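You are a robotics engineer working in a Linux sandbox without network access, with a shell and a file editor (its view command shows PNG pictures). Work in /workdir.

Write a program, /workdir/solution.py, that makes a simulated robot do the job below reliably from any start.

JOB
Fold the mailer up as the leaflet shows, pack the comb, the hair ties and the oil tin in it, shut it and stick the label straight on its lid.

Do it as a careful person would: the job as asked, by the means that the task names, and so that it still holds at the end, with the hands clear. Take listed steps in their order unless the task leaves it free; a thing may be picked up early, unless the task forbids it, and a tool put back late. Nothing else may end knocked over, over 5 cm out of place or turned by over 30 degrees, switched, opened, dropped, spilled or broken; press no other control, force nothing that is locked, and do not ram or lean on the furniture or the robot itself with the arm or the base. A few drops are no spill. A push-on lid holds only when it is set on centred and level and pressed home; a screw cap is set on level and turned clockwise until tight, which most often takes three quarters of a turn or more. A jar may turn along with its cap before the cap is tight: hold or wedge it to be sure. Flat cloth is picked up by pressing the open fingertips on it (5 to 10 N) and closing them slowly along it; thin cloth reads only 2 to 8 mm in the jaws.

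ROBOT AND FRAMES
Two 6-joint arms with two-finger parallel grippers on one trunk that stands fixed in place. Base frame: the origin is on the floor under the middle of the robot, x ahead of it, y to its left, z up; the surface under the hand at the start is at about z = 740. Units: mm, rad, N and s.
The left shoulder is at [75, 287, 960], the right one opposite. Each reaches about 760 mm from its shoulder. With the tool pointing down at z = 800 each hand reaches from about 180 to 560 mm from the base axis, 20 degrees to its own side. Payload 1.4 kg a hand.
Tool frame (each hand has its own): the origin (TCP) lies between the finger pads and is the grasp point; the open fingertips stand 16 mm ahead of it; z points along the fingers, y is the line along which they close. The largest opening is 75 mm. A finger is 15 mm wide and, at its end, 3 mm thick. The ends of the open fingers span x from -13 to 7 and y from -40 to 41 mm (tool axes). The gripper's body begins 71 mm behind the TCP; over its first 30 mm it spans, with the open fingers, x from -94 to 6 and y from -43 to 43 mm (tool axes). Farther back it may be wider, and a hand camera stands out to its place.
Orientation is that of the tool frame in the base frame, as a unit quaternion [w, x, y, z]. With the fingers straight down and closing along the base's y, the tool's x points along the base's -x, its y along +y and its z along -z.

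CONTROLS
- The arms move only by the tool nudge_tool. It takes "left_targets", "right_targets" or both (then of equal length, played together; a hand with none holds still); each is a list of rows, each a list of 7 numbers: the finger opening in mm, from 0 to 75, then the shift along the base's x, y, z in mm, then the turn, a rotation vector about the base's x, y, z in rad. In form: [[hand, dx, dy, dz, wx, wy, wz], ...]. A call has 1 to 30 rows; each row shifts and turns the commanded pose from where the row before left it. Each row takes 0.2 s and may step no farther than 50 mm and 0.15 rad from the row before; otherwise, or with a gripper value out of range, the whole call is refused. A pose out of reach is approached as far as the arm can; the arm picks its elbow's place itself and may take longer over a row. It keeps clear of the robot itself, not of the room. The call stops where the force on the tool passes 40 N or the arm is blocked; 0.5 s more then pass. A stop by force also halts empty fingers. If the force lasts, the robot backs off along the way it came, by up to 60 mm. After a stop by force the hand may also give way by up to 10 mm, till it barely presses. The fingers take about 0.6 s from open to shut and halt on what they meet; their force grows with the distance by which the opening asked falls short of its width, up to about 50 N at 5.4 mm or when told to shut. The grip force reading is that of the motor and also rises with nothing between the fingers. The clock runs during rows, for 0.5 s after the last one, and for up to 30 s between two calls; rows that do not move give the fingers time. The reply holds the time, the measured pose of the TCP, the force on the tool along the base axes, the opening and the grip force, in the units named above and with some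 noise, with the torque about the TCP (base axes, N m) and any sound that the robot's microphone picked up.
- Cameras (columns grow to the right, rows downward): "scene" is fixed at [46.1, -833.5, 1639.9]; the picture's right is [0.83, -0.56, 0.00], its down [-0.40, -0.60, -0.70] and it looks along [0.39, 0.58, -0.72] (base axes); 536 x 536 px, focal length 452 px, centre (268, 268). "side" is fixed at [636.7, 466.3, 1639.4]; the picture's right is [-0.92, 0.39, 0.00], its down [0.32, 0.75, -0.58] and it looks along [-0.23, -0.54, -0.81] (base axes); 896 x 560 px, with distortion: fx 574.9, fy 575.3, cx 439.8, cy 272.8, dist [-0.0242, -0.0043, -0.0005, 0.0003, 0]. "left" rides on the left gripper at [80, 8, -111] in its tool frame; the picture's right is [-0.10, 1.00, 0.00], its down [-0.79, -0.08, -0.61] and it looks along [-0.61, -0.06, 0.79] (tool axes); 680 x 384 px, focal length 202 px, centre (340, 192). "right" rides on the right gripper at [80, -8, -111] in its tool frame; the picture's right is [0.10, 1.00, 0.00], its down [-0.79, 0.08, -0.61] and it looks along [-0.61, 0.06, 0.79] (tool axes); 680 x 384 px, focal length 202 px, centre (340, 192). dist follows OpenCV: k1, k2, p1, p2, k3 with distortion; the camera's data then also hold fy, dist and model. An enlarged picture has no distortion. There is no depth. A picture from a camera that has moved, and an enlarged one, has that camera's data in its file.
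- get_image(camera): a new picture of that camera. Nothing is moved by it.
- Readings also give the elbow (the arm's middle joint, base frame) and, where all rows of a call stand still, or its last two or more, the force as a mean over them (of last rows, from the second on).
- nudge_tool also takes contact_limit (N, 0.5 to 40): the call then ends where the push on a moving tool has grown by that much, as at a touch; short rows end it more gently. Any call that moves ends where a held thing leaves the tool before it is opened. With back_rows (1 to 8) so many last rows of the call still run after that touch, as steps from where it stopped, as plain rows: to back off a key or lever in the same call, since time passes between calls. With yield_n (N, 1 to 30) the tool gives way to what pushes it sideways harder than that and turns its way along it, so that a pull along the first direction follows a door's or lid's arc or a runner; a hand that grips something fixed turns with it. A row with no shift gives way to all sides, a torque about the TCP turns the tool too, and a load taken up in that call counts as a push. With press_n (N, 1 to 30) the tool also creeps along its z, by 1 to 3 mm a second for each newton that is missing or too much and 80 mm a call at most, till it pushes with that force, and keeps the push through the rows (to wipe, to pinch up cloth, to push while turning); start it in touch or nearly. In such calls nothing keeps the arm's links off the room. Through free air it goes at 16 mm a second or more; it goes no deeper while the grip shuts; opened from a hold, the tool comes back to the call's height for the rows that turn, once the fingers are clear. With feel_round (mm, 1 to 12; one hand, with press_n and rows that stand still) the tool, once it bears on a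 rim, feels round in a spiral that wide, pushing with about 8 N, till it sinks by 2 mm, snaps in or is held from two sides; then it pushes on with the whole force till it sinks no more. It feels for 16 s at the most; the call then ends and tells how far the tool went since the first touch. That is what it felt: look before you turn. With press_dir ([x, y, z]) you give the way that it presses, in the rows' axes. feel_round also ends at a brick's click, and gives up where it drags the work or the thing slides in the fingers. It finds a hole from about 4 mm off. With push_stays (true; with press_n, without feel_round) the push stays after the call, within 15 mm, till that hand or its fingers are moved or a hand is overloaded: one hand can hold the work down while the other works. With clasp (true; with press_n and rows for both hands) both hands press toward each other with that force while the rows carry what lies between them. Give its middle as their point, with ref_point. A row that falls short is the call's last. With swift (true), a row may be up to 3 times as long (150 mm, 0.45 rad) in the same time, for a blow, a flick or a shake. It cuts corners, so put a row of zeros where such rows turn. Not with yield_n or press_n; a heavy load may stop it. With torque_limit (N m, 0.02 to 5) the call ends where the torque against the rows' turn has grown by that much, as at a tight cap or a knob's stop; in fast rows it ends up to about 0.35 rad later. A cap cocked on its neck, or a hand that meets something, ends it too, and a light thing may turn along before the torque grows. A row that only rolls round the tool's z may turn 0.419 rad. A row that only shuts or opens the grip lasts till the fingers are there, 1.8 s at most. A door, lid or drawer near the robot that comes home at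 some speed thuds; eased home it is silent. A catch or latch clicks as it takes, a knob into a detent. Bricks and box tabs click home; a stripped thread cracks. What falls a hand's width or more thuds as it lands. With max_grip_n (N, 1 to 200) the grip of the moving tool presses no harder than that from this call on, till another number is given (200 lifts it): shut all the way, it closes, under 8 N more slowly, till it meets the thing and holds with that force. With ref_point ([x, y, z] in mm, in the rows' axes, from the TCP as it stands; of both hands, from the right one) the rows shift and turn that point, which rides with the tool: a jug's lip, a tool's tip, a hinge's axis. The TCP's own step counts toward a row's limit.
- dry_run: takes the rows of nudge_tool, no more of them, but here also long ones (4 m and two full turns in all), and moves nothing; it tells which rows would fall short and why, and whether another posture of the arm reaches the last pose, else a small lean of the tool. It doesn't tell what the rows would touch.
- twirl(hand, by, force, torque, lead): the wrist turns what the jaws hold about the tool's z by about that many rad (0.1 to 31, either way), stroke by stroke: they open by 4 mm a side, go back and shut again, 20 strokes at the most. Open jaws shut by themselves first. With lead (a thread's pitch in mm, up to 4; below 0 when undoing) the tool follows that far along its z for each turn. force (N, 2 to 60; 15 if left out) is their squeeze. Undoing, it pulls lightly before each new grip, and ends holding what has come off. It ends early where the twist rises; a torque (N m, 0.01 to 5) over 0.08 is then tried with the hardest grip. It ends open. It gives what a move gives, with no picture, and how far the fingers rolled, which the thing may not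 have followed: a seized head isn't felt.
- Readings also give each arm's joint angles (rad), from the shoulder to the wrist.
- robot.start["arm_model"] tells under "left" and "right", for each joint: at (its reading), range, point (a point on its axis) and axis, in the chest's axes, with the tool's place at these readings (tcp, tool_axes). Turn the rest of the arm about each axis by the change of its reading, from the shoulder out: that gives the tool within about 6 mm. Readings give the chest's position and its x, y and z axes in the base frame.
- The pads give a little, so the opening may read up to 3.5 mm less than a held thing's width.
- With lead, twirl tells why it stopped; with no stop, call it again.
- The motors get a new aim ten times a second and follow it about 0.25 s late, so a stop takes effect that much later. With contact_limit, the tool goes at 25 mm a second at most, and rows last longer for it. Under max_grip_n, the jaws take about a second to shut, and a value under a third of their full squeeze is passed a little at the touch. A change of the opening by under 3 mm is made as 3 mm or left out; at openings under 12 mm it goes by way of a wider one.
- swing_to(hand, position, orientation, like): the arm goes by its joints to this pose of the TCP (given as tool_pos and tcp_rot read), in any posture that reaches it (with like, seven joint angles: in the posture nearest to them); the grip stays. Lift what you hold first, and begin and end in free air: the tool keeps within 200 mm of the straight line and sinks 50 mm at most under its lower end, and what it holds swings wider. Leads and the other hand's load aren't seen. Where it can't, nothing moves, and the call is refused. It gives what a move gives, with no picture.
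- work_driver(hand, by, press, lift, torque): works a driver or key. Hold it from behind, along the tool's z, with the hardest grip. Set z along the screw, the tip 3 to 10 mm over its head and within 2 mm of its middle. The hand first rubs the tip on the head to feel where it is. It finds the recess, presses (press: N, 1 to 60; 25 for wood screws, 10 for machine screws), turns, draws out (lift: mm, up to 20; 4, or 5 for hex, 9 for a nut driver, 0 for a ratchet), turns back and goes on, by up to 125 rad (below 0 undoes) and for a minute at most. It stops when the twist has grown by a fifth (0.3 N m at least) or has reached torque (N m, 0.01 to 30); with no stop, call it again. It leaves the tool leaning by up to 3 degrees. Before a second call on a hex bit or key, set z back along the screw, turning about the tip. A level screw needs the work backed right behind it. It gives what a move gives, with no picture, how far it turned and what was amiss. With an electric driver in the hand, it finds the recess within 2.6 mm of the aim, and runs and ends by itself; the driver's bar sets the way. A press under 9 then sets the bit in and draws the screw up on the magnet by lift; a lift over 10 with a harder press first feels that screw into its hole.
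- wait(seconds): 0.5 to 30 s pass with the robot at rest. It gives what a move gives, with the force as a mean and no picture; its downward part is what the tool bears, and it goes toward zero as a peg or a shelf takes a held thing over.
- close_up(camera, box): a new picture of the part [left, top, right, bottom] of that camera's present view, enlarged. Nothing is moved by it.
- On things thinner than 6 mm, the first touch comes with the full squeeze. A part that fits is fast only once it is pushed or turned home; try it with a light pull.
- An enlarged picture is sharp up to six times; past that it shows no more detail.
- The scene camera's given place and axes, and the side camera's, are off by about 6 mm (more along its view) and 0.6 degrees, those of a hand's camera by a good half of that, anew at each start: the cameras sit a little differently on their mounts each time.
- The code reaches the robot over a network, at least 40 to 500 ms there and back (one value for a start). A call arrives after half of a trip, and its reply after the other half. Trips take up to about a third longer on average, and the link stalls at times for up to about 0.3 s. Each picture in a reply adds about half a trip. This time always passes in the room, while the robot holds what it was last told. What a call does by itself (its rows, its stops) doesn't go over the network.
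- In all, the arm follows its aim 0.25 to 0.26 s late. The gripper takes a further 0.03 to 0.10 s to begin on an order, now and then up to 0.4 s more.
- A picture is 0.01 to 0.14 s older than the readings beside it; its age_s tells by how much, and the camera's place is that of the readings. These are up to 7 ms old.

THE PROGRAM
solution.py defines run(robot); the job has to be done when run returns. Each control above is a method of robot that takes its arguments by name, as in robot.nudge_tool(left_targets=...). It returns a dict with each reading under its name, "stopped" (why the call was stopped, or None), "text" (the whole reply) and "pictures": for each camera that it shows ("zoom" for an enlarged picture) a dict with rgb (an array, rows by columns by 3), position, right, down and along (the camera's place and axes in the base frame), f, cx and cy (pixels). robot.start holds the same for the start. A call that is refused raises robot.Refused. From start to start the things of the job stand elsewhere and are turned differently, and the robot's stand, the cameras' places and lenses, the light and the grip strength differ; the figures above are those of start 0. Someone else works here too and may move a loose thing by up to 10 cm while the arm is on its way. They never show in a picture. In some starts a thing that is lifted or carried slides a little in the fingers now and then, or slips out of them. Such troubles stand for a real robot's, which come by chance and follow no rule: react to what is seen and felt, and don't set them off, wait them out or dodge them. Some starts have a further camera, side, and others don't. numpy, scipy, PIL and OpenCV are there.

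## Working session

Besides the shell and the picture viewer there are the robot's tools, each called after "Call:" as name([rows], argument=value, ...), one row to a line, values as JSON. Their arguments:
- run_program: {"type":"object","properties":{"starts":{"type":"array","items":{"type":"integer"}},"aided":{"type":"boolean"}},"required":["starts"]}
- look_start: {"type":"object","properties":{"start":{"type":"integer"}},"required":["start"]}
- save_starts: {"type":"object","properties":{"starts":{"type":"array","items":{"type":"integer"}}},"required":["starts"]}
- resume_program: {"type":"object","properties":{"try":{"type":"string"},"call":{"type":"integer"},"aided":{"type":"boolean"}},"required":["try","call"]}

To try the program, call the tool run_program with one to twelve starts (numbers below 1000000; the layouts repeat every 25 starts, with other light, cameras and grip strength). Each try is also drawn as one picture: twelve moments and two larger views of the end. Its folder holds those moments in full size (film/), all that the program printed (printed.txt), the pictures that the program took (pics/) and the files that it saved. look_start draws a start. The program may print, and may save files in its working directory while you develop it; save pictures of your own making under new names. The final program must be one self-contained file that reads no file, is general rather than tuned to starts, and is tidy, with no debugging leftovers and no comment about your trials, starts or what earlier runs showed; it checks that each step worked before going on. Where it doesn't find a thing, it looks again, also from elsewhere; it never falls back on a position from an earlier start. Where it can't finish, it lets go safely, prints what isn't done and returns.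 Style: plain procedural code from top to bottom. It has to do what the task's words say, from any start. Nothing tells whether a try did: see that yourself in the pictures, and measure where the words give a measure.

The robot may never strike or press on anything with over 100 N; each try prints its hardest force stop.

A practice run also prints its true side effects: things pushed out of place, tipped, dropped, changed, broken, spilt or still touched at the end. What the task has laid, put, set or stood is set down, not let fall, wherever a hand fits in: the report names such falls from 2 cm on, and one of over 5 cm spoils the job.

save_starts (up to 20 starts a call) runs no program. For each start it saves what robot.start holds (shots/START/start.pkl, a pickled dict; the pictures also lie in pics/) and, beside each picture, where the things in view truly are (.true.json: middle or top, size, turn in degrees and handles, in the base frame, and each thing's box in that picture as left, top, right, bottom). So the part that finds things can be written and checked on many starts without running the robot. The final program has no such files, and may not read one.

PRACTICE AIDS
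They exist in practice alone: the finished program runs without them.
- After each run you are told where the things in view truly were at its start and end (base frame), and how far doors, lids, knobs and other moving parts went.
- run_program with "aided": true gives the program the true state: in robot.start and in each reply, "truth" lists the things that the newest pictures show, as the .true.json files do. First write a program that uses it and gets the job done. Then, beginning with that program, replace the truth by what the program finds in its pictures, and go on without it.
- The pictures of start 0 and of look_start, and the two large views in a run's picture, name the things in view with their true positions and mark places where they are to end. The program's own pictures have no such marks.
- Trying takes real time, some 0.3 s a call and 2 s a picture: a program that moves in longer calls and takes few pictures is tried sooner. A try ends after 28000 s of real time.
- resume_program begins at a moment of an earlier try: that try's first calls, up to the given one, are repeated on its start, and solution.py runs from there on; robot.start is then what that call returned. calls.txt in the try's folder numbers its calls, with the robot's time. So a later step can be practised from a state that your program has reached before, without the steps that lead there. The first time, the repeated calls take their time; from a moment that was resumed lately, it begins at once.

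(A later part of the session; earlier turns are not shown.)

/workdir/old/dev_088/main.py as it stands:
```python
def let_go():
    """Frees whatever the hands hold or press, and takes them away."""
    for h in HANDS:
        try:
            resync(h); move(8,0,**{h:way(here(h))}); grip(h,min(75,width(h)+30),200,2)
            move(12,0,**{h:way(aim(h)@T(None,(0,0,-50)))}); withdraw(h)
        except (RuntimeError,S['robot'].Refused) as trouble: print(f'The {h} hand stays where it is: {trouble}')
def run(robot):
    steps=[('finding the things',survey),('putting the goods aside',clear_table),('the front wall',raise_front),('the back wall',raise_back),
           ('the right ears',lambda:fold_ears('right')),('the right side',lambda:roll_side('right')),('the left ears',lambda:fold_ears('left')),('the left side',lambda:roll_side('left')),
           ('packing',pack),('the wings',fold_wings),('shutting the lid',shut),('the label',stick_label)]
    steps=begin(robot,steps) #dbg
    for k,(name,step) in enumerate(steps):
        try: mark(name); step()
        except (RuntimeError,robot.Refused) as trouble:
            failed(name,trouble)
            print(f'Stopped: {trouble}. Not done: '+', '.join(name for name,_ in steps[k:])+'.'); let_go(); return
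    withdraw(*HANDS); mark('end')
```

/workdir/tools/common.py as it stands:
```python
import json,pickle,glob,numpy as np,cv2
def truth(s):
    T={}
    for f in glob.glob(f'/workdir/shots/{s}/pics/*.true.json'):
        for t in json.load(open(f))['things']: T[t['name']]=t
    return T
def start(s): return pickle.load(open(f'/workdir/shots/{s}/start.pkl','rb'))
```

```bash
cd /workdir; ls runs/089_start406; ls runs/089_start406/pics | sed -n '1,5p'; ls runs/089_start406/pics | awk -F_ '$1>=825' | grep png | tr '\n' ' '; sed -n '760,830p' runs/089_start406/calls.txt | cut -c1-200; cat tools/off.py; cat tools/lab.py
```

```text
calls.txt
film
film.png
pics
printed.txt
solution.py
000_left.json
000_left.png
000_right.json
000_right.png
000_scene.json
830_zoom.png 831_zoom.png 832_zoom.png 833_zoom.png 834_zoom.png 838_zoom.png 839_zoom.png 840_zoom.png 841_zoom.png 842_zoom.png 849_zoom.png 850_zoom.png 851_zoom.png 852_zoom.png 853_zoom.png 858_zoom.png 859_zoom.png 860_zoom.png 861_zoom.png 862_zoom.png 874_zoom.png 875_zoom.png 876_zoom.png 877_zoom.png 879_zoom.png 880_zoom.png 881_zoom.png 882_zoom.png 903_zoom.png 904_zoom.png 905_zoom.png 906_zoom.png 907_zoom.png 908_zoom.png 909_zoom.png 910_zoom.png 760 1390.4 s nudge_tool
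761 1390.7 s close_up
762 1391.0 s close_up
763 1391.3 s close_up
764 1391.7 s close_up
765 1396.3 s nudge_tool
766 1399.0 s nudge_tool
767 1400.4 s nudge_tool
768 1401.8 s nudge_tool
769 1403.2 s nudge_tool
770 1403.5 s close_up
771 1403.8 s close_up
772 1404.2 s close_up
773 1404.5 s close_up
774 1405.2 s close_up
775 1408.5 s nudge_tool
776 1409.8 s nudge_tool
777 1411.2 s nudge_tool
778 1411.4 s close_up
779 1411.8 s close_up
780 1412.1 s close_up
781 1412.4 s close_up
782 1413.1 s close_up
783 1415.7 s nudge_tool
784 1417.1 s nudge_tool
785 1418.5 s nudge_tool
786 1419.8 s nudge_tool
787 1421.1 s nudge_tool
788 1421.3 s close_up
789 1421.7 s close_up
790 1422.1 s close_up
791 1422.4 s close_up
792 1423.0 s close_up
793 1425.5 s nudge_tool
794 1426.9 s nudge_tool
795 1428.2 s nudge_tool
796 1429.6 s nudge_tool
797 1429.8 s close_up
798 1430.1 s close_up
799 1430.5 s close_up
800 1430.8 s close_up
801 1431.5 s close_up
802 1433.7 s nudge_tool
803 1435.8 s nudge_tool
804 1438.0 s nudge_tool
805 1440.2 s nudge_tool
806 1441.7 s nudge_tool
807 1444.5 s nudge_tool
808 1447.3 s nudge_tool
809 1448.2 s nudge_tool
810 1449.7 s nudge_tool
811 1453.7 s nudge_tool
812 1457.0 s nudge_tool
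813 1457.3 s close_up
814 1457.6 s close_up
815 1458.0 s close_up
816 1458.3 s close_up
817 1462.2 s nudge_tool
818 1462.5 s close_up
819 1462.8 s close_up
820 1463.2 s close_up
821 1463.5 s close_up
822 1466.9 s nudge_tool
823 1468.3 s nudge_tool
824 1470.4 s nudge_tool
825 1471.5 s nudge_tool
826 1473.7 s nudge_tool
827 1474.8 s nudge_tool
828 1476.9 s nudge_tool
829 1478.3 s nudge_tool
830 1480.4 s nudge_tool
import sys; sys.path.insert(0,'/workdir/tools')
from common import *
exec(open('/workdir/solution.py').read())
np.set_printoptions(suppress=True,linewidth=200,precision=1)
class R_: start=start(22)
setup(R_)
def say(*a): print(*a)
def draw(shot,B,bends,k=1):
    im=cv2.resize(shot['rgb'][...,::-1].astype('u1'),None,fx=k,fy=k,interpolation=cv2.INTER_CUBIC); im[cv2.resize(shot['clear'],None,fx=k,fy=k)<.5]//=2
    P,panel,uv,n=contour(shot,panel_frames(B,bends))
    if len(P):
        off,ok=find_edges(shot,uv,n,3)
        for u,o,f in zip(uv,off,ok): cv2.circle(im,tuple(((u*k-.5)*16).astype(int)),20,(0,0,255) if not f else (0,255,0) if abs(o)<1.3 else (255,100,0),-1,cv2.LINE_AA,4)
    return im
def mont(ims,cols,w,name='a'):
    ims=[cv2.resize(i,(w,int(w*i.shape[0]/i.shape[1])),interpolation=cv2.INTER_AREA) for i in ims]; rows=[]
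    for i in range(0,len(ims),cols):
        r=ims[i:i+cols]; h=max(x.shape[0] for x in r); r=np.hstack([np.pad(x,((0,h-x.shape[0]),(0,0),(0,0))) for x in r]); rows.append(np.pad(r,((0,0),(0,cols*w-r.shape[1]),(0,0))))
    cv2.imwrite(f'/workdir/view/{name}.png',np.vstack(rows))
import glob
def looks(run):
    run='/workdir/runs/'+run; f=open(run+'/looks.pkl','rb'); Ls=[]; P=pics(run)
    while 1:
        try: L=pickle.load(f)
        except EOFError: break
        for k,s in enumerate(L['shots']): s['file']=P[L['npic']-len(L['shots'])+k]
        Ls.append(L)
    return Ls
def reshoot(L):
    return [dict(develop(dict(rgb=cv2.imread(s['file'])[...,::-1],f=s['f'],cx=s['centre'][0],cy=s['centre'][1]),C,s['slack'],L['balls']),name=s['name']) for s in L['shots'] for C in [T(s['C'][:3,:3],s['C'][:3,3])]]
def pics(run): return sorted(glob.glob(run+'/pics/*zoom.png'),key=lambda p:int(p.split('/')[-1].split('_')[0]))
exec(open('/workdir/tools/off.py').read())
import json,re
def label_looks(run):
    run='/workdir/runs/'+run; f=open(run+'/labels.pkl','rb'); P=pics(run); out=[]
    lines=open(run+'/out.txt').read().split('\n')
    seen=[l for l in lines if 'LABEL seen' in l]; edges=[eval(l.split('EDGES ')[1]) for l in lines if 'EDGES' in l]
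    for k in range(len(edges)):
        L=pickle.load(f); names=list(edges[k]); shots=[]
        for i,n in enumerate(names):
            fn=P[L['npic']-len(names)+i]; j=json.load(open(fn[:-4]+'.json'))
            shots.append(dict(develop(dict(rgb=cv2.imread(fn)[...,::-1],f=j['f'],cx=j['cx'],cy=j['cy']),L['C'][n],(1,1),L['balls']),name=n))
        out.append((L['F'],shots,seen[k].split('LABEL seen')[1].split(' bw')[0].split(' fw')[0].split(' l')[0],edges[k]))
    return out
```

```bash
cd /workdir; cat > /tmp/m.py <<'E'
import cv2,numpy as np
d='/workdir/runs/089_start406/pics/'
g=[[830,831,832,833,834],[838,839,840,841,842],[849,850,851,852,853],[858,859,860,861,862]]
rows=[]
for r in g:
    ims=[cv2.resize(cv2.imread(d+f'{n}_zoom.png'),(380,300),interpolation=cv2.INTER_AREA) for n in r]
    rows.append(np.hstack(ims))
cv2.imwrite('/workdir/view/a.png',np.vstack(rows))
E
python3 /tmp/m.py; cat runs/089_start406/pics/832_zoom.json; echo; cat dev/see.py; cat dev/main.py
```

```text
{"position": [391.7, 104.3, 1022.1], "right": [0.9889, 0.0606, 0.136], "down": [-0.0847, -0.5217, 0.849], "along": [0.1224, -0.851, -0.5108], "f": 673.1, "cx": 443.5, "cy": 434.1, "age_s": 0.028}
def camera_pose(name):
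    """Where a camera is now, as far as is known."""
    return here(name)@mount(name) if name in HANDS else S['fixes'].get(name,np.eye(4))@S['lenses'][name]['C']
def snap(name,points=None,margin=0):
    """One camera's picture, sorted by hue: a close-up of these points, or its whole view. None if they are out of view."""
    view=dict(S['lenses'][name],C=camera_pose(name)); box=[0,0,*view['size']]
    if points is not None:
        uv,depth=project(view,(np.reshape(points,(-1,1,3))+np.vstack([np.eye(3),-np.eye(3)])*margin).reshape(-1,3))
        uv=np.clip(uv[depth>10],0,view['size'])
        if not len(uv) or np.ptp(uv,axis=0).min()<24: return None
        box=[*uv.min(0),*uv.max(0)]
    reply=S['robot'].close_up(camera=name,box=[int(v) for v in box]); p=reply['pictures']['zoom']; note(reply,name)
    if name in HANDS: q=seen_q(name,p); C,slack=true_fk(name,q)@mount(name),(15,4)
    else: q=None; C,slack=S['fixes'].get(name,np.eye(4))@cam_T(p),(6,.6)
    return dict(develop(p,C,S['slack'].get(name,slack),arm_balls()),name=name,q=q)
def snaps(points=None,margin=0,names=None):
    return [shot for shot in (snap(name,points,margin) for name in names or S['lenses']) if shot]
def corners(B,bends):
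    """The corners of all panels."""
    return np.vstack([pt(M,np.c_[p[3],0*p[3][:,0]]) for M,p in zip(panel_frames(B,bends),PANELS.values())])
def in_sight(name,frames):
    """How many of the mailer's edge points the arms leave in a camera's view."""
    view=dict(S['lenses'][name],C=camera_pose(name)); uv=contour(view,frames)[2].astype(int)
    return (covered(view,arm_balls())[uv[:,1],uv[:,0]]==0).sum()
def peer(h,point,turn):
    """Takes a free hand to where its camera looks at a point, so many degrees round from its own side."""
    back=heading(ARM[h]['pt'][0]-point)+turn
    for height in (170,220,270):
        g=way(T(tool((0,0,-1),toward(back)),point+toward(back)*(0.7*height)+(0,0,height)))
        if reachable(h,g) and room(h,solve(h,g['G'])[0][None],ARM[h]['w'])[0]>25: return swing(3,**{h:g})
def look(expected={},free=(),reach=8):
    """Finds the mailer's place and bends. Expected gives a guess and its spread for the panels that have just been bent.
    Where the pictures leave doubt it looks more widely, and then from elsewhere with the free hands."""
    bends={**S['bends'],**S['fast'],**{n:guess for n,(guess,_) in expected.items()}}; spread={n:wide for n,(_,wide) in expected.items()}
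    points=np.vstack([corners(S['B'],{**bends,**{n:bends[n]+k*spread[n] for n in spread}}) for k in (-2,0,2)]); best=None
    for h,turn in [(None,0)]+[(h,turn) for turn in (0,40,-40) for h in free]:
        if h: peer(h,pt(S['B'],(0,20,30)),turn)
        names=[name for name in S['lenses'] if in_sight(name,panel_frames(S['B'],bends))>10]
        for wide in (reach,55):
            fit=locate(snaps(points,20+2*wide,names),dict(B=S['B'],bends=bends,reach=wide),{**dict.fromkeys(S['fast'],0.2),**spread}); saw(fit,spread,wide)
            sound=fit['share']>0.5 and fit['count']>40 and fit['blur']<3
            if sound and fit['share']>0.6: break
        if sound: best=fit
        if sound and all(fit['doubt'][n]<4 for n in spread): break
    insist(best or not free and (fit['share']>0.35 or fit['count']<25),'the mailer is not to be seen as it should be')
    if best: S['B'],bends=best['B'],{n:angle*(abs(angle)>2) for n,angle in best['bends'].items()}
    S['bends']=bends
    return S['B']
def bend(name,guess,spread,*free):
    """Looks how far a panel is bent."""
    look({name:(guess,spread)},free)
    return S['bends'][name]
def find(name,near=None,free=('left',)):
    """The frame of one of the goods or of the label. It looks where the thing was, then all round, then from elsewhere."""
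    F=None
    for margin in (90,190) if near is not None else ():
        F=spot(snaps(pt(near,(0,0,SIZES[name][2])),margin),name,near)
        if F is not None: return found(name,F)
    spots=((520,-330),(480,-150),(650,0)) if name=='label' else ((380,280),(600,300),(600,60),(400,480))
    for x,y in ((0,0),*spots):
        for h in free if x else (): peer(h,A(x,y,TABLE),0)
        F=spot(snaps(A(x,y,TABLE),240) if x else snaps(),name)
        if F is not None: return found(name,F)
    raise RuntimeError(f'the {name} is not to be seen')
VIEWS=((0,0,0,380,60,900),(-45,0,0,350,-30,860),(-120,0,0,390,0,840),(-90,-40,0,400,160,840),(-60,-40,0,350,30,820),(0,-30,0,420,0,830),(0,0,-40,350,0,830),(50,0,0,330,130,860))
def find_blank():
    """Finds the flat blank roughly, with cameras that are not yet measured in."""
    for turn in (None,0,40):
        for h in HANDS if turn is not None else (): peer(h,A(400,0,TABLE),turn)
        shots=snaps(); B=search_blank(shots); fits=[]
        for shot in shots:
            place=search_place([shot],B,{},45,8); fits.append(refine([shot],place,{},{},dict(B=place,bends={},reach=20),(9,5,3)))
        fits=[fit for fit in fits if fit['count']>60 and fit['share']>0.6]
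        say('blank',B[:2,3],heading(B[:3,0]),[(f['shots'][0]['name'],int(f['count']),f['B'][:2,3].round().tolist()) for f in fits])
        if fits: return min(fits,key=lambda fit:fit['blur'])['B']
    raise RuntimeError('the blank is not to be seen')
def view_blank(h):
    """Shows the blank to one hand's camera from all sides."""
    s=-SIDE[h]; middle=pt(S['B'],(0,80,0)); shots=[snap(h)]
    shift=A(np.clip((middle[0]-420)*0.6,-30,50),np.clip(middle[1]*0.5,-50,50),0)
    for yaw,pitch,roll,x,y,z in VIEWS:
        g=way(T(Rz(yaw*s)@Ry(pitch)@Rx(roll*s)@DOWN,A(x,y*s,z)+shift))
        for up in (0,25,50):
            q,miss=solve(h,shifted(g,(0,0,up))['G'])
            if miss<3 and room(h,q[None],75)[0]>20: swing(4,**{h:shifted(g,(0,0,up))}); shots.append(snap(h)); break
    withdraw(h)
    return shots
def measure_in():
    """Learns from the flat blank how the arms and the cameras truly stand. Tells whether that has worked."""
    fixed=snaps(corners(S['B'],{}),60,[name for name in S['lenses'] if name not in HANDS]); shots=view_blank('right')+view_blank('left')
    for _ in range(2):
        sights=[(shot,sight_blank(dict(shot,C=true_fk(shot['name'],shot['q'])@mount(shot['name'])),S['B'])) for shot in shots]
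        views=[(shot['name'],shot['q'],*sight) for shot,sight in sights if sight]
        if min(sum(view[0]==h for view in views) for h in HANDS)<3: return False
        S['B']=calibrate(views,S['B'])
    S['slack'].update(left=(1.5,.35),right=(1.5,.35))
    for shot in fixed:
        sight=sight_blank(shot,S['B']); name=shot['name']
        if sight: S['fixes'][name]=sight[0]@np.linalg.inv(shot['C'])@S['fixes'].get(name,np.eye(4)); S['slack'][name]=(.4,.04)
    before=S['B']; tie_truth(len(views))
    return offset(before,look(free=HANDS))[0]<5
def find_feeder(near=None):
    """Finds the label, and marks the feeder and the leaflet behind it as places to keep away from."""
    L=S['label']=find('label',near,('right',)); x,y=L[:2,3]
    S['blocks']=[(L,(-62,-18,0),(62,104,78)),(L,(-30,-40,72),(30,0,78)),(WORLD,(x+165,-900,0),(1200,y+220,330))]
def survey():
    """Finds the blank, the label and the goods, and measures the robot in."""
    withdraw(*HANDS); S['B']=find_blank(); find_feeder(); withdraw(*HANDS)
    if not measure_in():
        S['slack'].clear(); S['B']=find_blank(); withdraw(*HANDS); insist(measure_in(),'the cameras do not agree')
    find_feeder(S['label']); withdraw('right')
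    for name in GOODS: S['goods'][name]=find(name)
def let_go():
    """Sets down or frees whatever the hands hold or press, and takes them away."""
    for h in HANDS:
        try:
            ARM[h]['load']=[]; resync(h); move(8,0,**{h:way(here(h))})
            if ARM[h]['w']==0 and width(h)>30: move(8,1,{'contact_limit':12},**{h:way(T(None,(0,0,TABLE+7-pt(here(h),TIP)[2]))@here(h))})
            grip(h,min(75,width(h)+30),200,2); move(12,0,**{h:way(aim(h)@T(None,(0,0,-50)))}); withdraw(h)
        except Exception as trouble: print(f'The {h} hand stays where it is: {trouble}.')
def side_panels(h): return [(name,SIDE[h]) for name in ('back ear','front ear','outer','top','inner')]
STEPS=(('finding the things',survey,(),()),('putting the goods aside',clear_table,(),()),('the front wall',raise_front,(),['front']),('the back wall',raise_back,(),['back']),
       ('the right side',fold_side,['right'],side_panels('right')),('the left side',fold_side,['left'],side_panels('left')),
       ('packing',pack,(),()),('the wings',fold_wings,(),[('wing',1),('wing',-1)]),('shutting the lid',shut,(),['lid','flap']),('laying the label',lay_label,(),()),('pressing the label down',press_label,(),()))
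def carry_out(step,arguments,panels):
    """Does a step. If it goes wrong, lets go, looks how its panels now stand and does it once more. Gives the trouble that is left, or None."""
    trouble=None
    for _ in range(2):
        try:
            if trouble and step is not survey: look({name:(S['bends'].get(name,0),20) for name in panels},HANDS,30)
            step(*arguments); return None
        except Exception as error:
            failed(step.__name__,error)
            trouble=trouble or error; let_go()
    return trouble
def run(robot):
    """Does the whole job, step by step."""
    first=begin(robot,STEPS) #dbg
    #final setup(robot)
    for k,step in enumerate(STEPS):
        if k<first: continue #dbg
        mark(step[0]); trouble=carry_out(*step[1:])
        if trouble: print(f'Stopped: {trouble}. Not done: '+', '.join(name for name,*_ in STEPS[k:])+'.'); return
    withdraw(*HANDS); mark('end')
```

View /workdir/view/a.png

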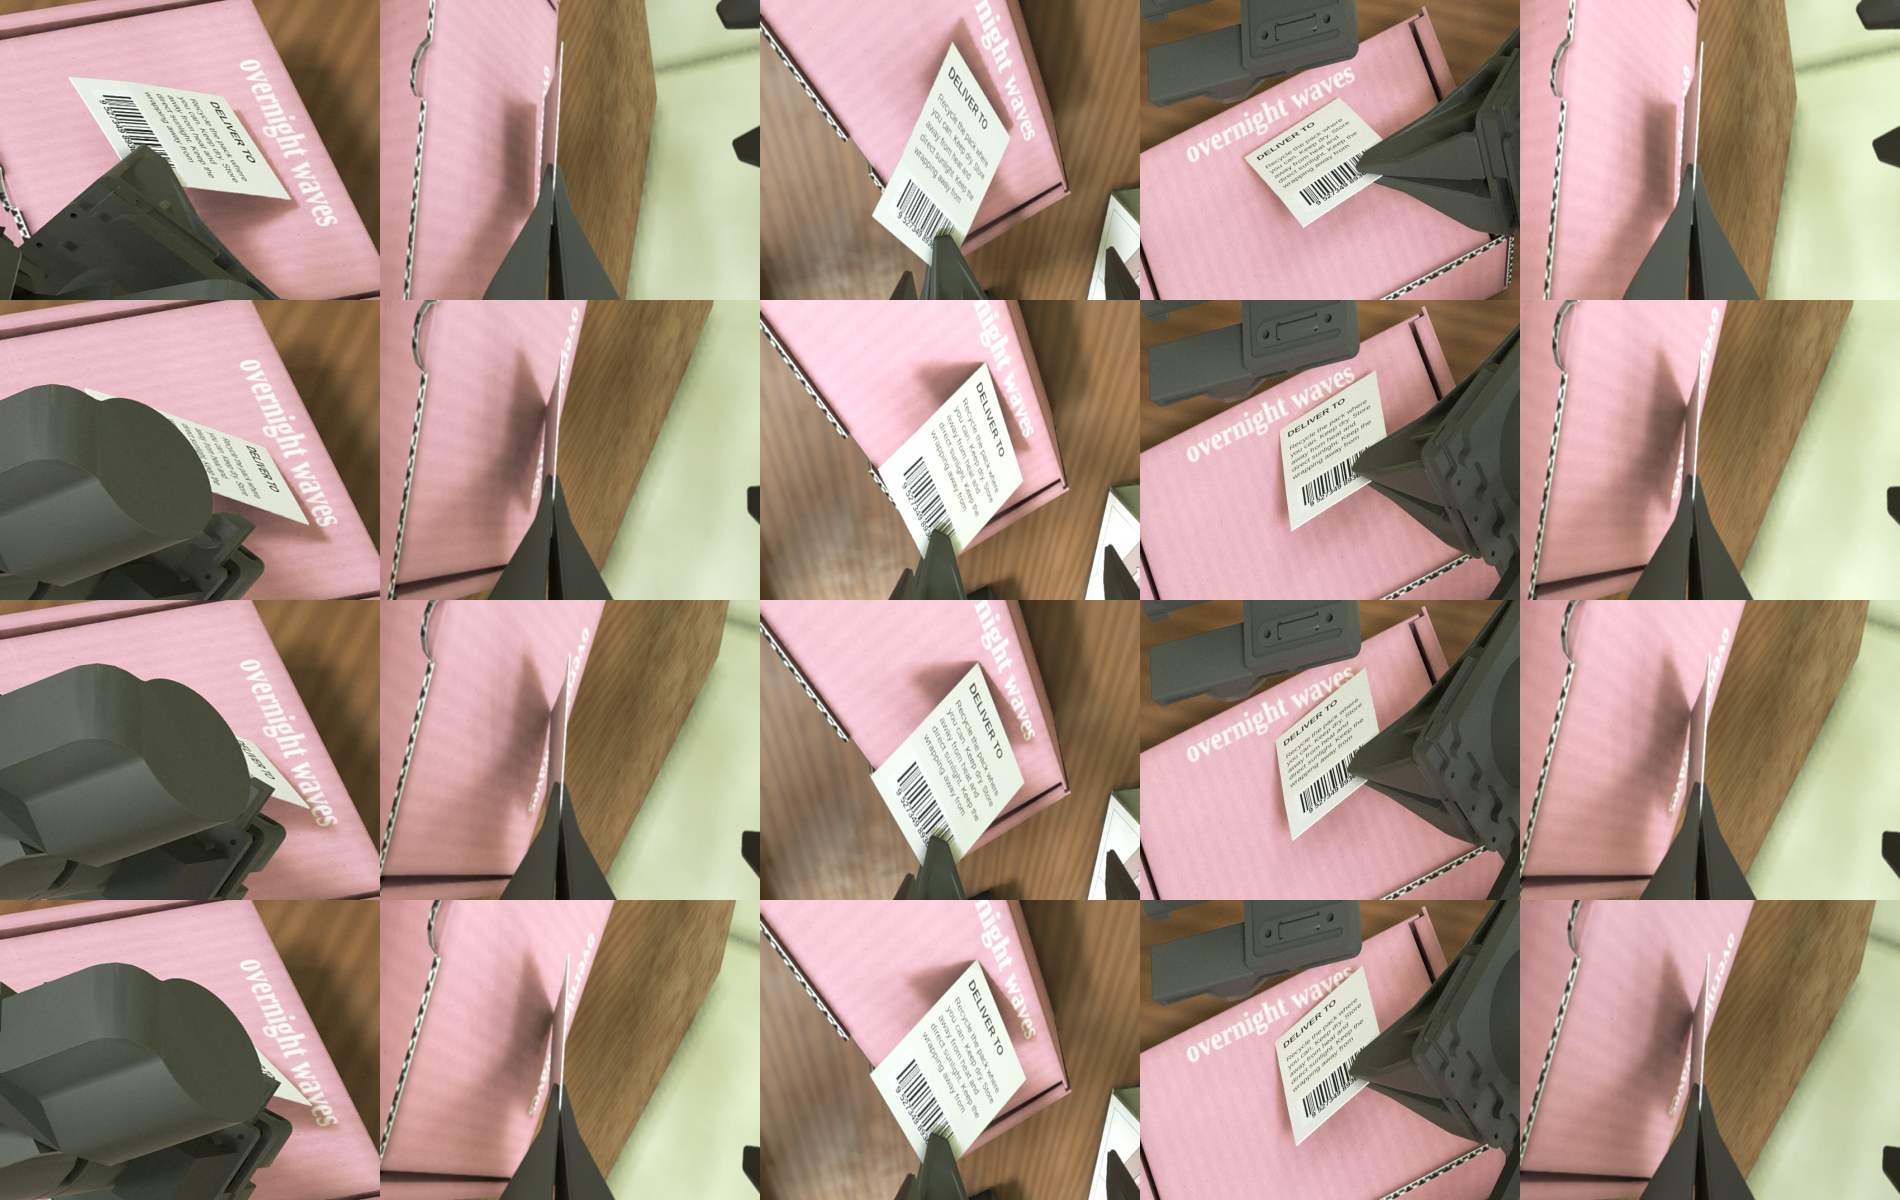

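```bash
cd /workdir; cat dev/mot.py | sed -n '1,239p' | cut -c1-260
```

```text
HANDS=('left','right')
SIDE={'left':-1,'right':1}
OTHER={'left':'right','right':'left'}
TABLE=740.
TIP=A(0,0,16)
BIAS=np.radians([0.1,-0.1,-0.25,0.05,0.08,0.08])
PLAY=np.radians([0.14,0.07,0.05,0.05,0.12,0.05])
STIFF=A(80,80,80,10,10,10)*1000
ARM={}; S={}
def band(a,q):
    """Joint friction, as the angle by which each joint trails its command."""
    M,P,X=fk(a,q,True)
    mass=[(1,(P[1]+P[2])/2,1.5),(2,(P[2]+P[3])/2,1.0),(3,(P[3]+P[4])/2,0.45),(4,P[5],0.4),(5,(M@[-35,0,-100,1])[:3],0.7)]
    load=A([abs(sum(m*(X[j,1]*(p-P[j])[0]-X[j,0]*(p-P[j])[1]) for k,p,m in mass if k>=j)) for j in range(6)])*0.00981
    return np.radians(A(0.3,0.3,0.35,0.72,0.55,0.55)+A(0,0.11,0.11,0.22,0.1,0)*load)
def setup(robot):
    first={name:lens(p,cam_T(p)) for name,p in robot.start['pictures'].items()}
    S.update(robot=robot,r=robot.start,clicks=0,B=None,bends={},fast={},blocks=[],goods={},lenses=first,fixes={},slack={})
    for h in HANDS:
        a=ARM[h]=make_arm(robot.start,h); G=pose(robot.start,h)
        a.update(cmd=G,q=a['at'].copy(),qd=a['at'].copy(),lead=np.zeros(6),extra=np.zeros(6),w=75.,sent=75.,push=np.zeros(3),pivot=TIP,lost=False,cal=np.zeros(18),load=[])
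        a['cam']=np.linalg.inv(G)@cam_T(robot.start['pictures'][h])
def true_fk(h,q,cal=None):
    a=ARM[h]; c=a['cal'] if cal is None else cal; R=rot(np.radians(c[9:12])); o=a['pt'][0]
    return T(R,o-R@o+c[6:9])@fk(a,q+np.radians(c[:6]))
def true_ik(h,G,q):
    a=ARM[h]; c=a['cal']; R=rot(np.radians(c[9:12])); o=a['pt'][0]; dq=np.radians(c[:6])
    q,e=ik(a,np.linalg.inv(T(R,o-R@o+c[6:9]))@G,q+dq,dq)
    return q-dq,e
def mount(h,cal=None):
    c=ARM[h]['cal'] if cal is None else cal
    return ARM[h]['cam']@T(rot(np.radians(c[15:18])),c[12:15])
def here(h): return true_fk(h,ARM[h]['q'])
def aim(h): return true_fk(h,ARM[h]['qd'])
def pt(M,p): return np.asarray(p,float)@M[:3,:3].T+M[:3,3]
def mix(Ma,Mb,t,pivot=TIP):
    R=rot(rvec(Mb[:3,:3]@Ma[:3,:3].T)*t)@Ma[:3,:3]
    return T(R,pt(Ma,pivot)*(1-t)+pt(Mb,pivot)*t-R@pivot)
def gap(Ma,Mb): return np.linalg.norm(Ma[:3,3]-Mb[:3,3]),np.linalg.norm(rvec(Mb[:3,:3]@Ma[:3,:3].T))
def take(r):
    S['r']=r
    for h in HANDS: ARM[h]['q']=A(r[h+'_joint angles'])[J]
    S['clicks']+=sum(line.count('click') for line in r['text'].splitlines() if line.startswith('heard'))
    note(r)
def hold(seconds): take(S['robot'].wait(seconds=seconds))
def width(h): return S['r'][h+'_width']
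def insist(holds,trouble):
    if not holds: raise RuntimeError(trouble)
def state(h): a=ARM[h]; return a['qd'],a['w'],a['push'],a['pivot']
def rows_to(states):
    """Rows that take the hands to these states (joints, opening, push, its point), allowing for friction and load."""
    steps={}
    for h,(q,w,push,pivot) in states.items():
        a=ARM[h]; b=band(a,q)
        a['extra']*=np.exp(-np.abs(q-a['qd'])/0.03)
        a.update(lead=np.clip(a['lead']+8*(q-a['qd'])/b,-1,1),qd=q,push=push,pivot=pivot)
        if abs(w-a['sent'])>=3 or w==a['w']: a['sent']=w
        M,P,X=fk(a,q,True); give=np.cross(X,pt(M,pivot)-P)@push/STIFF
        G=fk(a,np.clip(q+a['lead']*b+BIAS+a['extra']+give,a['lo']+0.012,a['hi']-0.012))
        steps[h]=np.r_[G[:3,3]-a['cmd'][:3,3],rvec(G[:3,:3]@a['cmd'][:3,:3].T)]; a.update(cmd=G,w=w)
    k=int(max(max(np.linalg.norm(s[:3])/49,np.linalg.norm(s[3:])/0.147) for s in steps.values()))+1
    return [{h:[float(ARM[h]['sent']),*map(float,s/k)] for h,s in steps.items()}]*k
def play(tracks,rest=2,**limits):
    """Plays the hands' tracks of states. After a jolt has stopped them, it takes them up again, twice at most."""
    count=max(map(len,tracks.values()))+rest; i=jolts=0; rows=[]
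    while i<count or rows:
        while i<count and len(rows)<30:
            rows+=[(i,row) for row in rows_to({h:t[min(i,len(t)-1)] for h,t in tracks.items()})]; i+=1
        sent,rows=rows[:30],rows[30:]
        r=S['robot'].nudge_tool(**{h+'_targets':[row[h] for _,row in sent] for h in tracks},**limits); take(r)
        short=re.search(r'out of reach[^\n]*?row (\d+)',r['text'])
        if not r['stopped'] and not short: continue
        found=short or re.search(r'row (\d+)',r['stopped']); k=min(int(found[1]),len(sent)) if found else len(sent)
        idle={h:[state(h)] for h in HANDS if h not in tracks}
        for h in HANDS if r['stopped'] else tracks:
            a=ARM[h]; G=pose(r,h)
            if not r['stopped']:
                G=a['cmd'].copy(); a['lost']=True
                for _,row in reversed(sent[k:]+rows): G=T(rot(row[h][4:]).T@G[:3,:3],G[:3,3]-row[h][1:4])
            a.update(cmd=G,qd=a['q'].copy(),lead=np.zeros(6),extra=np.zeros(6),push=np.zeros(3))
        jolts+=1
        if jolts>2 or 'contact_limit' in limits: return False
        i=sent[k-1][0]; rows=[]
        if r['stopped']: tracks={**tracks,**idle}
        else: i=min(i+1,count-1)
        for t in (0.25,0.5,0.75) if r['stopped'] else ():
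            now={h:v[min(i,len(v)-1)] for h,v in tracks.items()}
            rows+=[(i,row) for row in rows_to({h:(ARM[h]['q']+(q-ARM[h]['q'])*t,w,push*t,pivot) for h,(q,w,push,pivot) in now.items()})]
    return True
def way(G,w=None,push=(0,0,0),pivot=TIP):
    """A waypoint: tool pose, opening, force to bear with, and the tool point that travels straight."""
    return dict(G=G,w=w,push=A(push),pivot=A(pivot))
def move(speed=30,rest=2,limits={},**paths):
    """Moves the hands through their waypoints, at so many mm a row."""
    paths={h:[way(aim(h),ARM[h]['w'],ARM[h]['push'])]+(p if isinstance(p,list) else [p]) for h,p in paths.items()}
    tracks={h:[] for h in paths}; count=max(map(len,paths.values()))
    for p in paths.values(): p+=[p[-1]]*(count-len(p))
    for i in range(count-1):
        n=1
        for p in paths.values():
            a,b=p[i],p[i+1]; b=p[i+1]=dict(b,w=a['w'] if b['w'] is None else b['w'])
            far=np.linalg.norm(pt(a['G'],b['pivot'])-pt(b['G'],b['pivot']))
            n=max(n,int(np.ceil(max(far/speed,gap(a['G'],b['G'])[1]/min(0.12,speed*0.008),np.linalg.norm(a['push']-b['push'])/4))))
        for h,p in paths.items():
            a,b=p[i],p[i+1]
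            for t in np.arange(1,n+1)/n:
                q,e=true_ik(h,mix(a['G'],b['G'],t,b['pivot']),tracks[h][-1][0] if tracks[h] else ARM[h]['qd'])
                tracks[h].append((q,a['w']+(b['w']-a['w'])*t,a['push']+(b['push']-a['push'])*t,b['pivot']))
            if e>2: say('IK short',h,e,b['G'][:3,3],np.degrees(q)) #dbg
            insist(e<20,f'the {h} hand cannot reach its work')
    return play(tracks,rest,**limits)
def solve(h,G):
    """Joint angles for a pose, elbow up, and what is left of the miss."""
    best=None
    for seed in [ARM[h]['qd']]+[A(0.7,0.7,1.3,0.8,1.57,roll) for roll in (0.7,-1.5,1.9)]:
        q,e=true_ik(h,G,seed)
        if best is None or e<best[1]: best=q,e
        if e<1: break
    return best
def resync(h):
    """After a row has fallen short, puts the commanded pose back where it is reckoned to be."""
    a=ARM[h]
    if not a['lost']: return
    G=fk(a,a['q']); x,y,z,w=Rot.from_matrix(G[:3,:3]).as_quat()
    try: take(S['robot'].swing_to(hand=h,position=G[:3,3].tolist(),orientation=[w,x,y,z],like=list(S['r'][h+'_joint angles'])))
    except S['robot'].Refused: return
    a.update(cmd=G,qd=a['q'].copy(),lead=np.zeros(6),extra=np.zeros(6),lost=False)
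def spheres(h,Q,w):
    """Balls (middle, radius) that cover hand and arm, for each row of joint angles."""
    M,P,X=fk(ARM[h],Q+np.radians(ARM[h]['cal'][:6]),True)
    parts=[(x,s*y,z,r) for s in (1,-1) for x,y,z,r in ((0,w/2,13,5),(-6,w/2+2,-2,11),(-16,w/2+4,-24,21),(-20,20,-66,28),(-68,20,-66,28))]
    parts=A(parts+[(-44,0,z,32) for z in (-105,-135,-165)]+[(20,0,-115,8),(50,0,-115,8),(82,-8*SIDE[h],-116,22)]+ARM[h]['load'])
    C=np.einsum('nij,kj->kni',M[:,:3,:3],parts[:,:3])+M[:,:3,3]
    motor=X[4]*np.sign(((P[4]-C[12])*X[4]).sum(-1,keepdims=True))
    links=[C[12]+motor*45,C[12]+motor*62]+[P[2]+(P[3]-P[2])*k for k in np.linspace(0,1,7)]
    return np.concatenate([C,A(links)]).transpose(1,0,2),np.r_[parts[:,3],[34]*len(links)]
def arm_balls():
    """Balls (x, y, z, radius) that roughly fill both arms as they stand."""
    balls=[]
    for h in HANDS:
        q=ARM[h]['q']; middles,radii=spheres(h,q[None],ARM[h]['w']); P=fk(ARM[h],q,True)[1]
        balls+=[*np.c_[middles[0],radii*0.9],*((*p,34) for p in np.linspace(P[1],P[2],8))]
    return balls
PLATFORM=np.eye(4),(-500,-900,0),(157,900,845)
def distance(C,blocks):
    """How far points are from these blocks (frame, low corner, high corner)."""
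    local=[((C-M[:3,3])@M[:3,:3],lo,hi) for M,lo,hi in blocks]
    return np.min([np.linalg.norm(L-np.clip(L,lo,hi),axis=-1) for L,lo,hi in local],0)
def room(h,Q,w):
    """How far the arm stays from the mailer, the table, the robot and the feeder, for each row of joint angles."""
    C,r=spheres(h,Q,w); o=OTHER[h]; D,s=spheres(o,ARM[o]['q'][None],ARM[o]['w'])
    card=[] if S['B'] is None else [(M,(*p[3].min(0),0),(*p[3].max(0),3)) for M,p in zip(panel_frames(S['B'],S['bends']),PANELS.values())]
    d=np.min([distance(C,[PLATFORM])-18,distance(C,[PLATFORM]+card+S['blocks']),C[...,2]-TABLE-15],0)
    return (np.minimum(d,(np.linalg.norm(C[:,:,None]-D[0],axis=-1)-s).min(-1)-10)-r).min(1)
def reachable(h,*waypoints):
    """Whether the arm gets to these waypoints with its joints off their stops, clear of the platform and the feeder."""
    a=ARM[h]
    for wp in waypoints:
        outward=unit((wp['G'][:3,3]-a['pt'][0])*(1,1,0)); q,e=solve(h,wp['G'])
        if e>1 or np.minimum(q-a['lo'],a['hi']-q).min()<0.07 or true_ik(h,T(None,outward*12)@wp['G'],q)[1]>1: return False
        C,r=spheres(h,q[None],wp['w'] or 0)
        if (np.minimum(distance(C,[PLATFORM])-18,distance(C,[PLATFORM]+S['blocks']))-r)[0,10:].min()<10: return False
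    return True
def joint_line(points):
    steps=[int(np.ceil((np.abs(b-a)/A(.08,.08,.1,.13,.13,.14)).max()))+1 for a,b in zip(points,points[1:])]
    return np.vstack([np.linspace(a,b,n+1)[1:] for a,b,n in zip(points,points[1:],steps)])
def route(h,q1,w):
    """Joint angles that lead to q1 round all that stands in the way."""
    a=ARM[h]; q0=a['qd']; ends=room(h,A([q0,q1]),w); luck=np.random.default_rng(0)
    def rated(via):
        Q=joint_line([q0,*via,q1]); gone=np.cumsum(np.abs(np.diff(np.vstack([q0,Q]),axis=0))@A(1,1,1,.6,.6,.3))
        wanted=np.minimum(np.minimum(ends[0]+45*gone,ends[1]+45*(gone[-1]-gone))-3,30)
        tight=np.maximum(wanted-room(h,Q,w),0).max()
        return dict(via=via,tight=tight,cost=tight+3*gone[-1])
    def cheaper(*plans): return min(plans,key=lambda plan:plan['cost'])
    def improved(via):
        plan=rated(A(via))
        for i in range(700 if plan['tight'] else 0):
            change=luck.normal(size=(2,6))*luck.choice([.04,.12,.3])*(luck.random((2,6))<.5)
            plan=cheaper(plan,rated(np.clip(plan['via']+change,a['lo']+.12,a['hi']-.12)))
            if i>300 and plan['tight']<1: break
        return plan
    best=improved(np.linspace(q0,q1,4)[1:3])
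    if best['tight']>6:
        say('route first',h,best['tight'],ends) #dbg
        rest=solve(h,REST[h]['G'])[0]; high=[true_ik(h,T(None,(0,0,150))@true_fk(h,q),q)[0] for q in (q0,q1)]
        best=cheaper(best,*(improved(via) for via in (high,[high[0],rest],[rest,high[1]])))
    if best['tight']>3: say('route',h,best['tight'],ends) #dbg
    insist(best['tight']<28,f'the {h} hand has no free way')
    return joint_line([q0,*best['via'],q1])
def swing(rest=1,**goals):
    """Takes each hand in turn to a waypoint in free air."""
    for h,goal in goals.items():
        resync(h); q,e=solve(h,goal['G']); a=ARM[h]; w=a['w'] if goal['w'] is None else goal['w']
        if e>2: say('IK short',h,e,goal['G'][:3,3],np.degrees(q)) #dbg
        insist(e<20,f'the {h} hand cannot reach its work')
        if np.abs(q-a['q']).max()<0.03 and abs(w-a['w'])<3: continue
        play({h:[(q,w,np.zeros(3),TIP) for q in route(h,q,max(w,a['w']))]},rest)
        a['lost']|=bool(gap(here(h),aim(h))[0]>8)
        if a['lost']:
            say('RESYNC',gap(here(h),aim(h))[0]) #dbg
            resync(h); move(**{h:goal})
def grip(h,w,force=200,rest=4):
    a=ARM[h]; play({h:[(a['qd'],w,a['push'],a['pivot'])]},rest,max_grip_n=force)
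    return width(h)
def trim(*hands,tol=1.5,tries=4):
    """Works off what friction has left between the hands and their aims."""
    for _ in range(tries):
        off=[h for h in hands if gap(here(h),aim(h))[0]>tol]
        if not off: return
        for h in off:
            a=ARM[h]; e=a['qd']-a['q']; big=np.abs(e)>np.radians([0.08,0.1,0.1,0.2,0.25,0.4])
            slip=np.sign(e)*band(a,a['qd']); extra=np.where(e*a['lead']>0,a['extra']+0.8*e+0.05*slip,-0.35*slip)
            a.update(extra=np.where(big,extra,a['extra']),lead=np.where(big,np.sign(e),a['lead']))
        play({h:[state(h)] for h in off},2)
def tool(z,x):
    z=unit(z); x=unit(A(x)-z*(z@A(x))); return A([x,np.cross(z,x),z]).T
def lean(azimuth,tilt):
    """The direction that points to this azimuth, so many degrees off straight down."""
    a,t=np.radians([azimuth,tilt]); return A(np.cos(a)*np.sin(t),np.sin(a)*np.sin(t),-np.cos(t))
def toward(azimuth): return lean(azimuth,90)
def hand(F,p,z,x,w=0,finger=None,push=(0,0,0)):
    """A waypoint in frame F, which may be mirrored: fingertips at p, pointing along z, camera toward x.
    With finger, the fingertip that lies toward that direction goes to p."""
    R=tool(F[:3,:3]@A(z),F[:3,:3]@A(x)); pivot=TIP
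    if finger is not None: pivot=A(0,np.sign(R[:,1]@F[:3,:3]@A(finger))*w/2,16)
    return way(T(R,pt(F,p)-R@pivot),w,F[:3,:3]@A(push),pivot)
def shifted(wp,by,**changes): return dict(wp,G=T(None,by)@wp['G'],**{'push':np.zeros(3),**changes})
def rise(by,speed,*hands): move(speed,0,**{h:way(T(None,(0,0,by))@aim(h)) for h in hands})
def lift_off(*hands,by=70): rise(4,8,*hands); rise(by,20,*hands)
WORLD=T(None,(0,0,TABLE))
def mirror(B,s): return B@np.diag([s,1,1,1.])
def station(x,y,yaw): return T(Rz(yaw),(x,y,TABLE))
def between(B0,B1,t): return mix(B0,B1,np.clip(t,0,1),np.zeros(3))
def offset(F0,F1):
    """How far apart two frames on the table are, in mm and degrees."""
    return np.linalg.norm(F1[:2,3]-F0[:2,3]),abs(heading(F0[:3,:3].T@F1[:3,0]))
REST={'left':way(T(Rz(-20)@DOWN,(300,330,960))),'right':way(T(Rz(20)@DOWN,(280,-300,960)))}
def withdraw(*hands): swing(**{h:REST[h] for h in hands})
```

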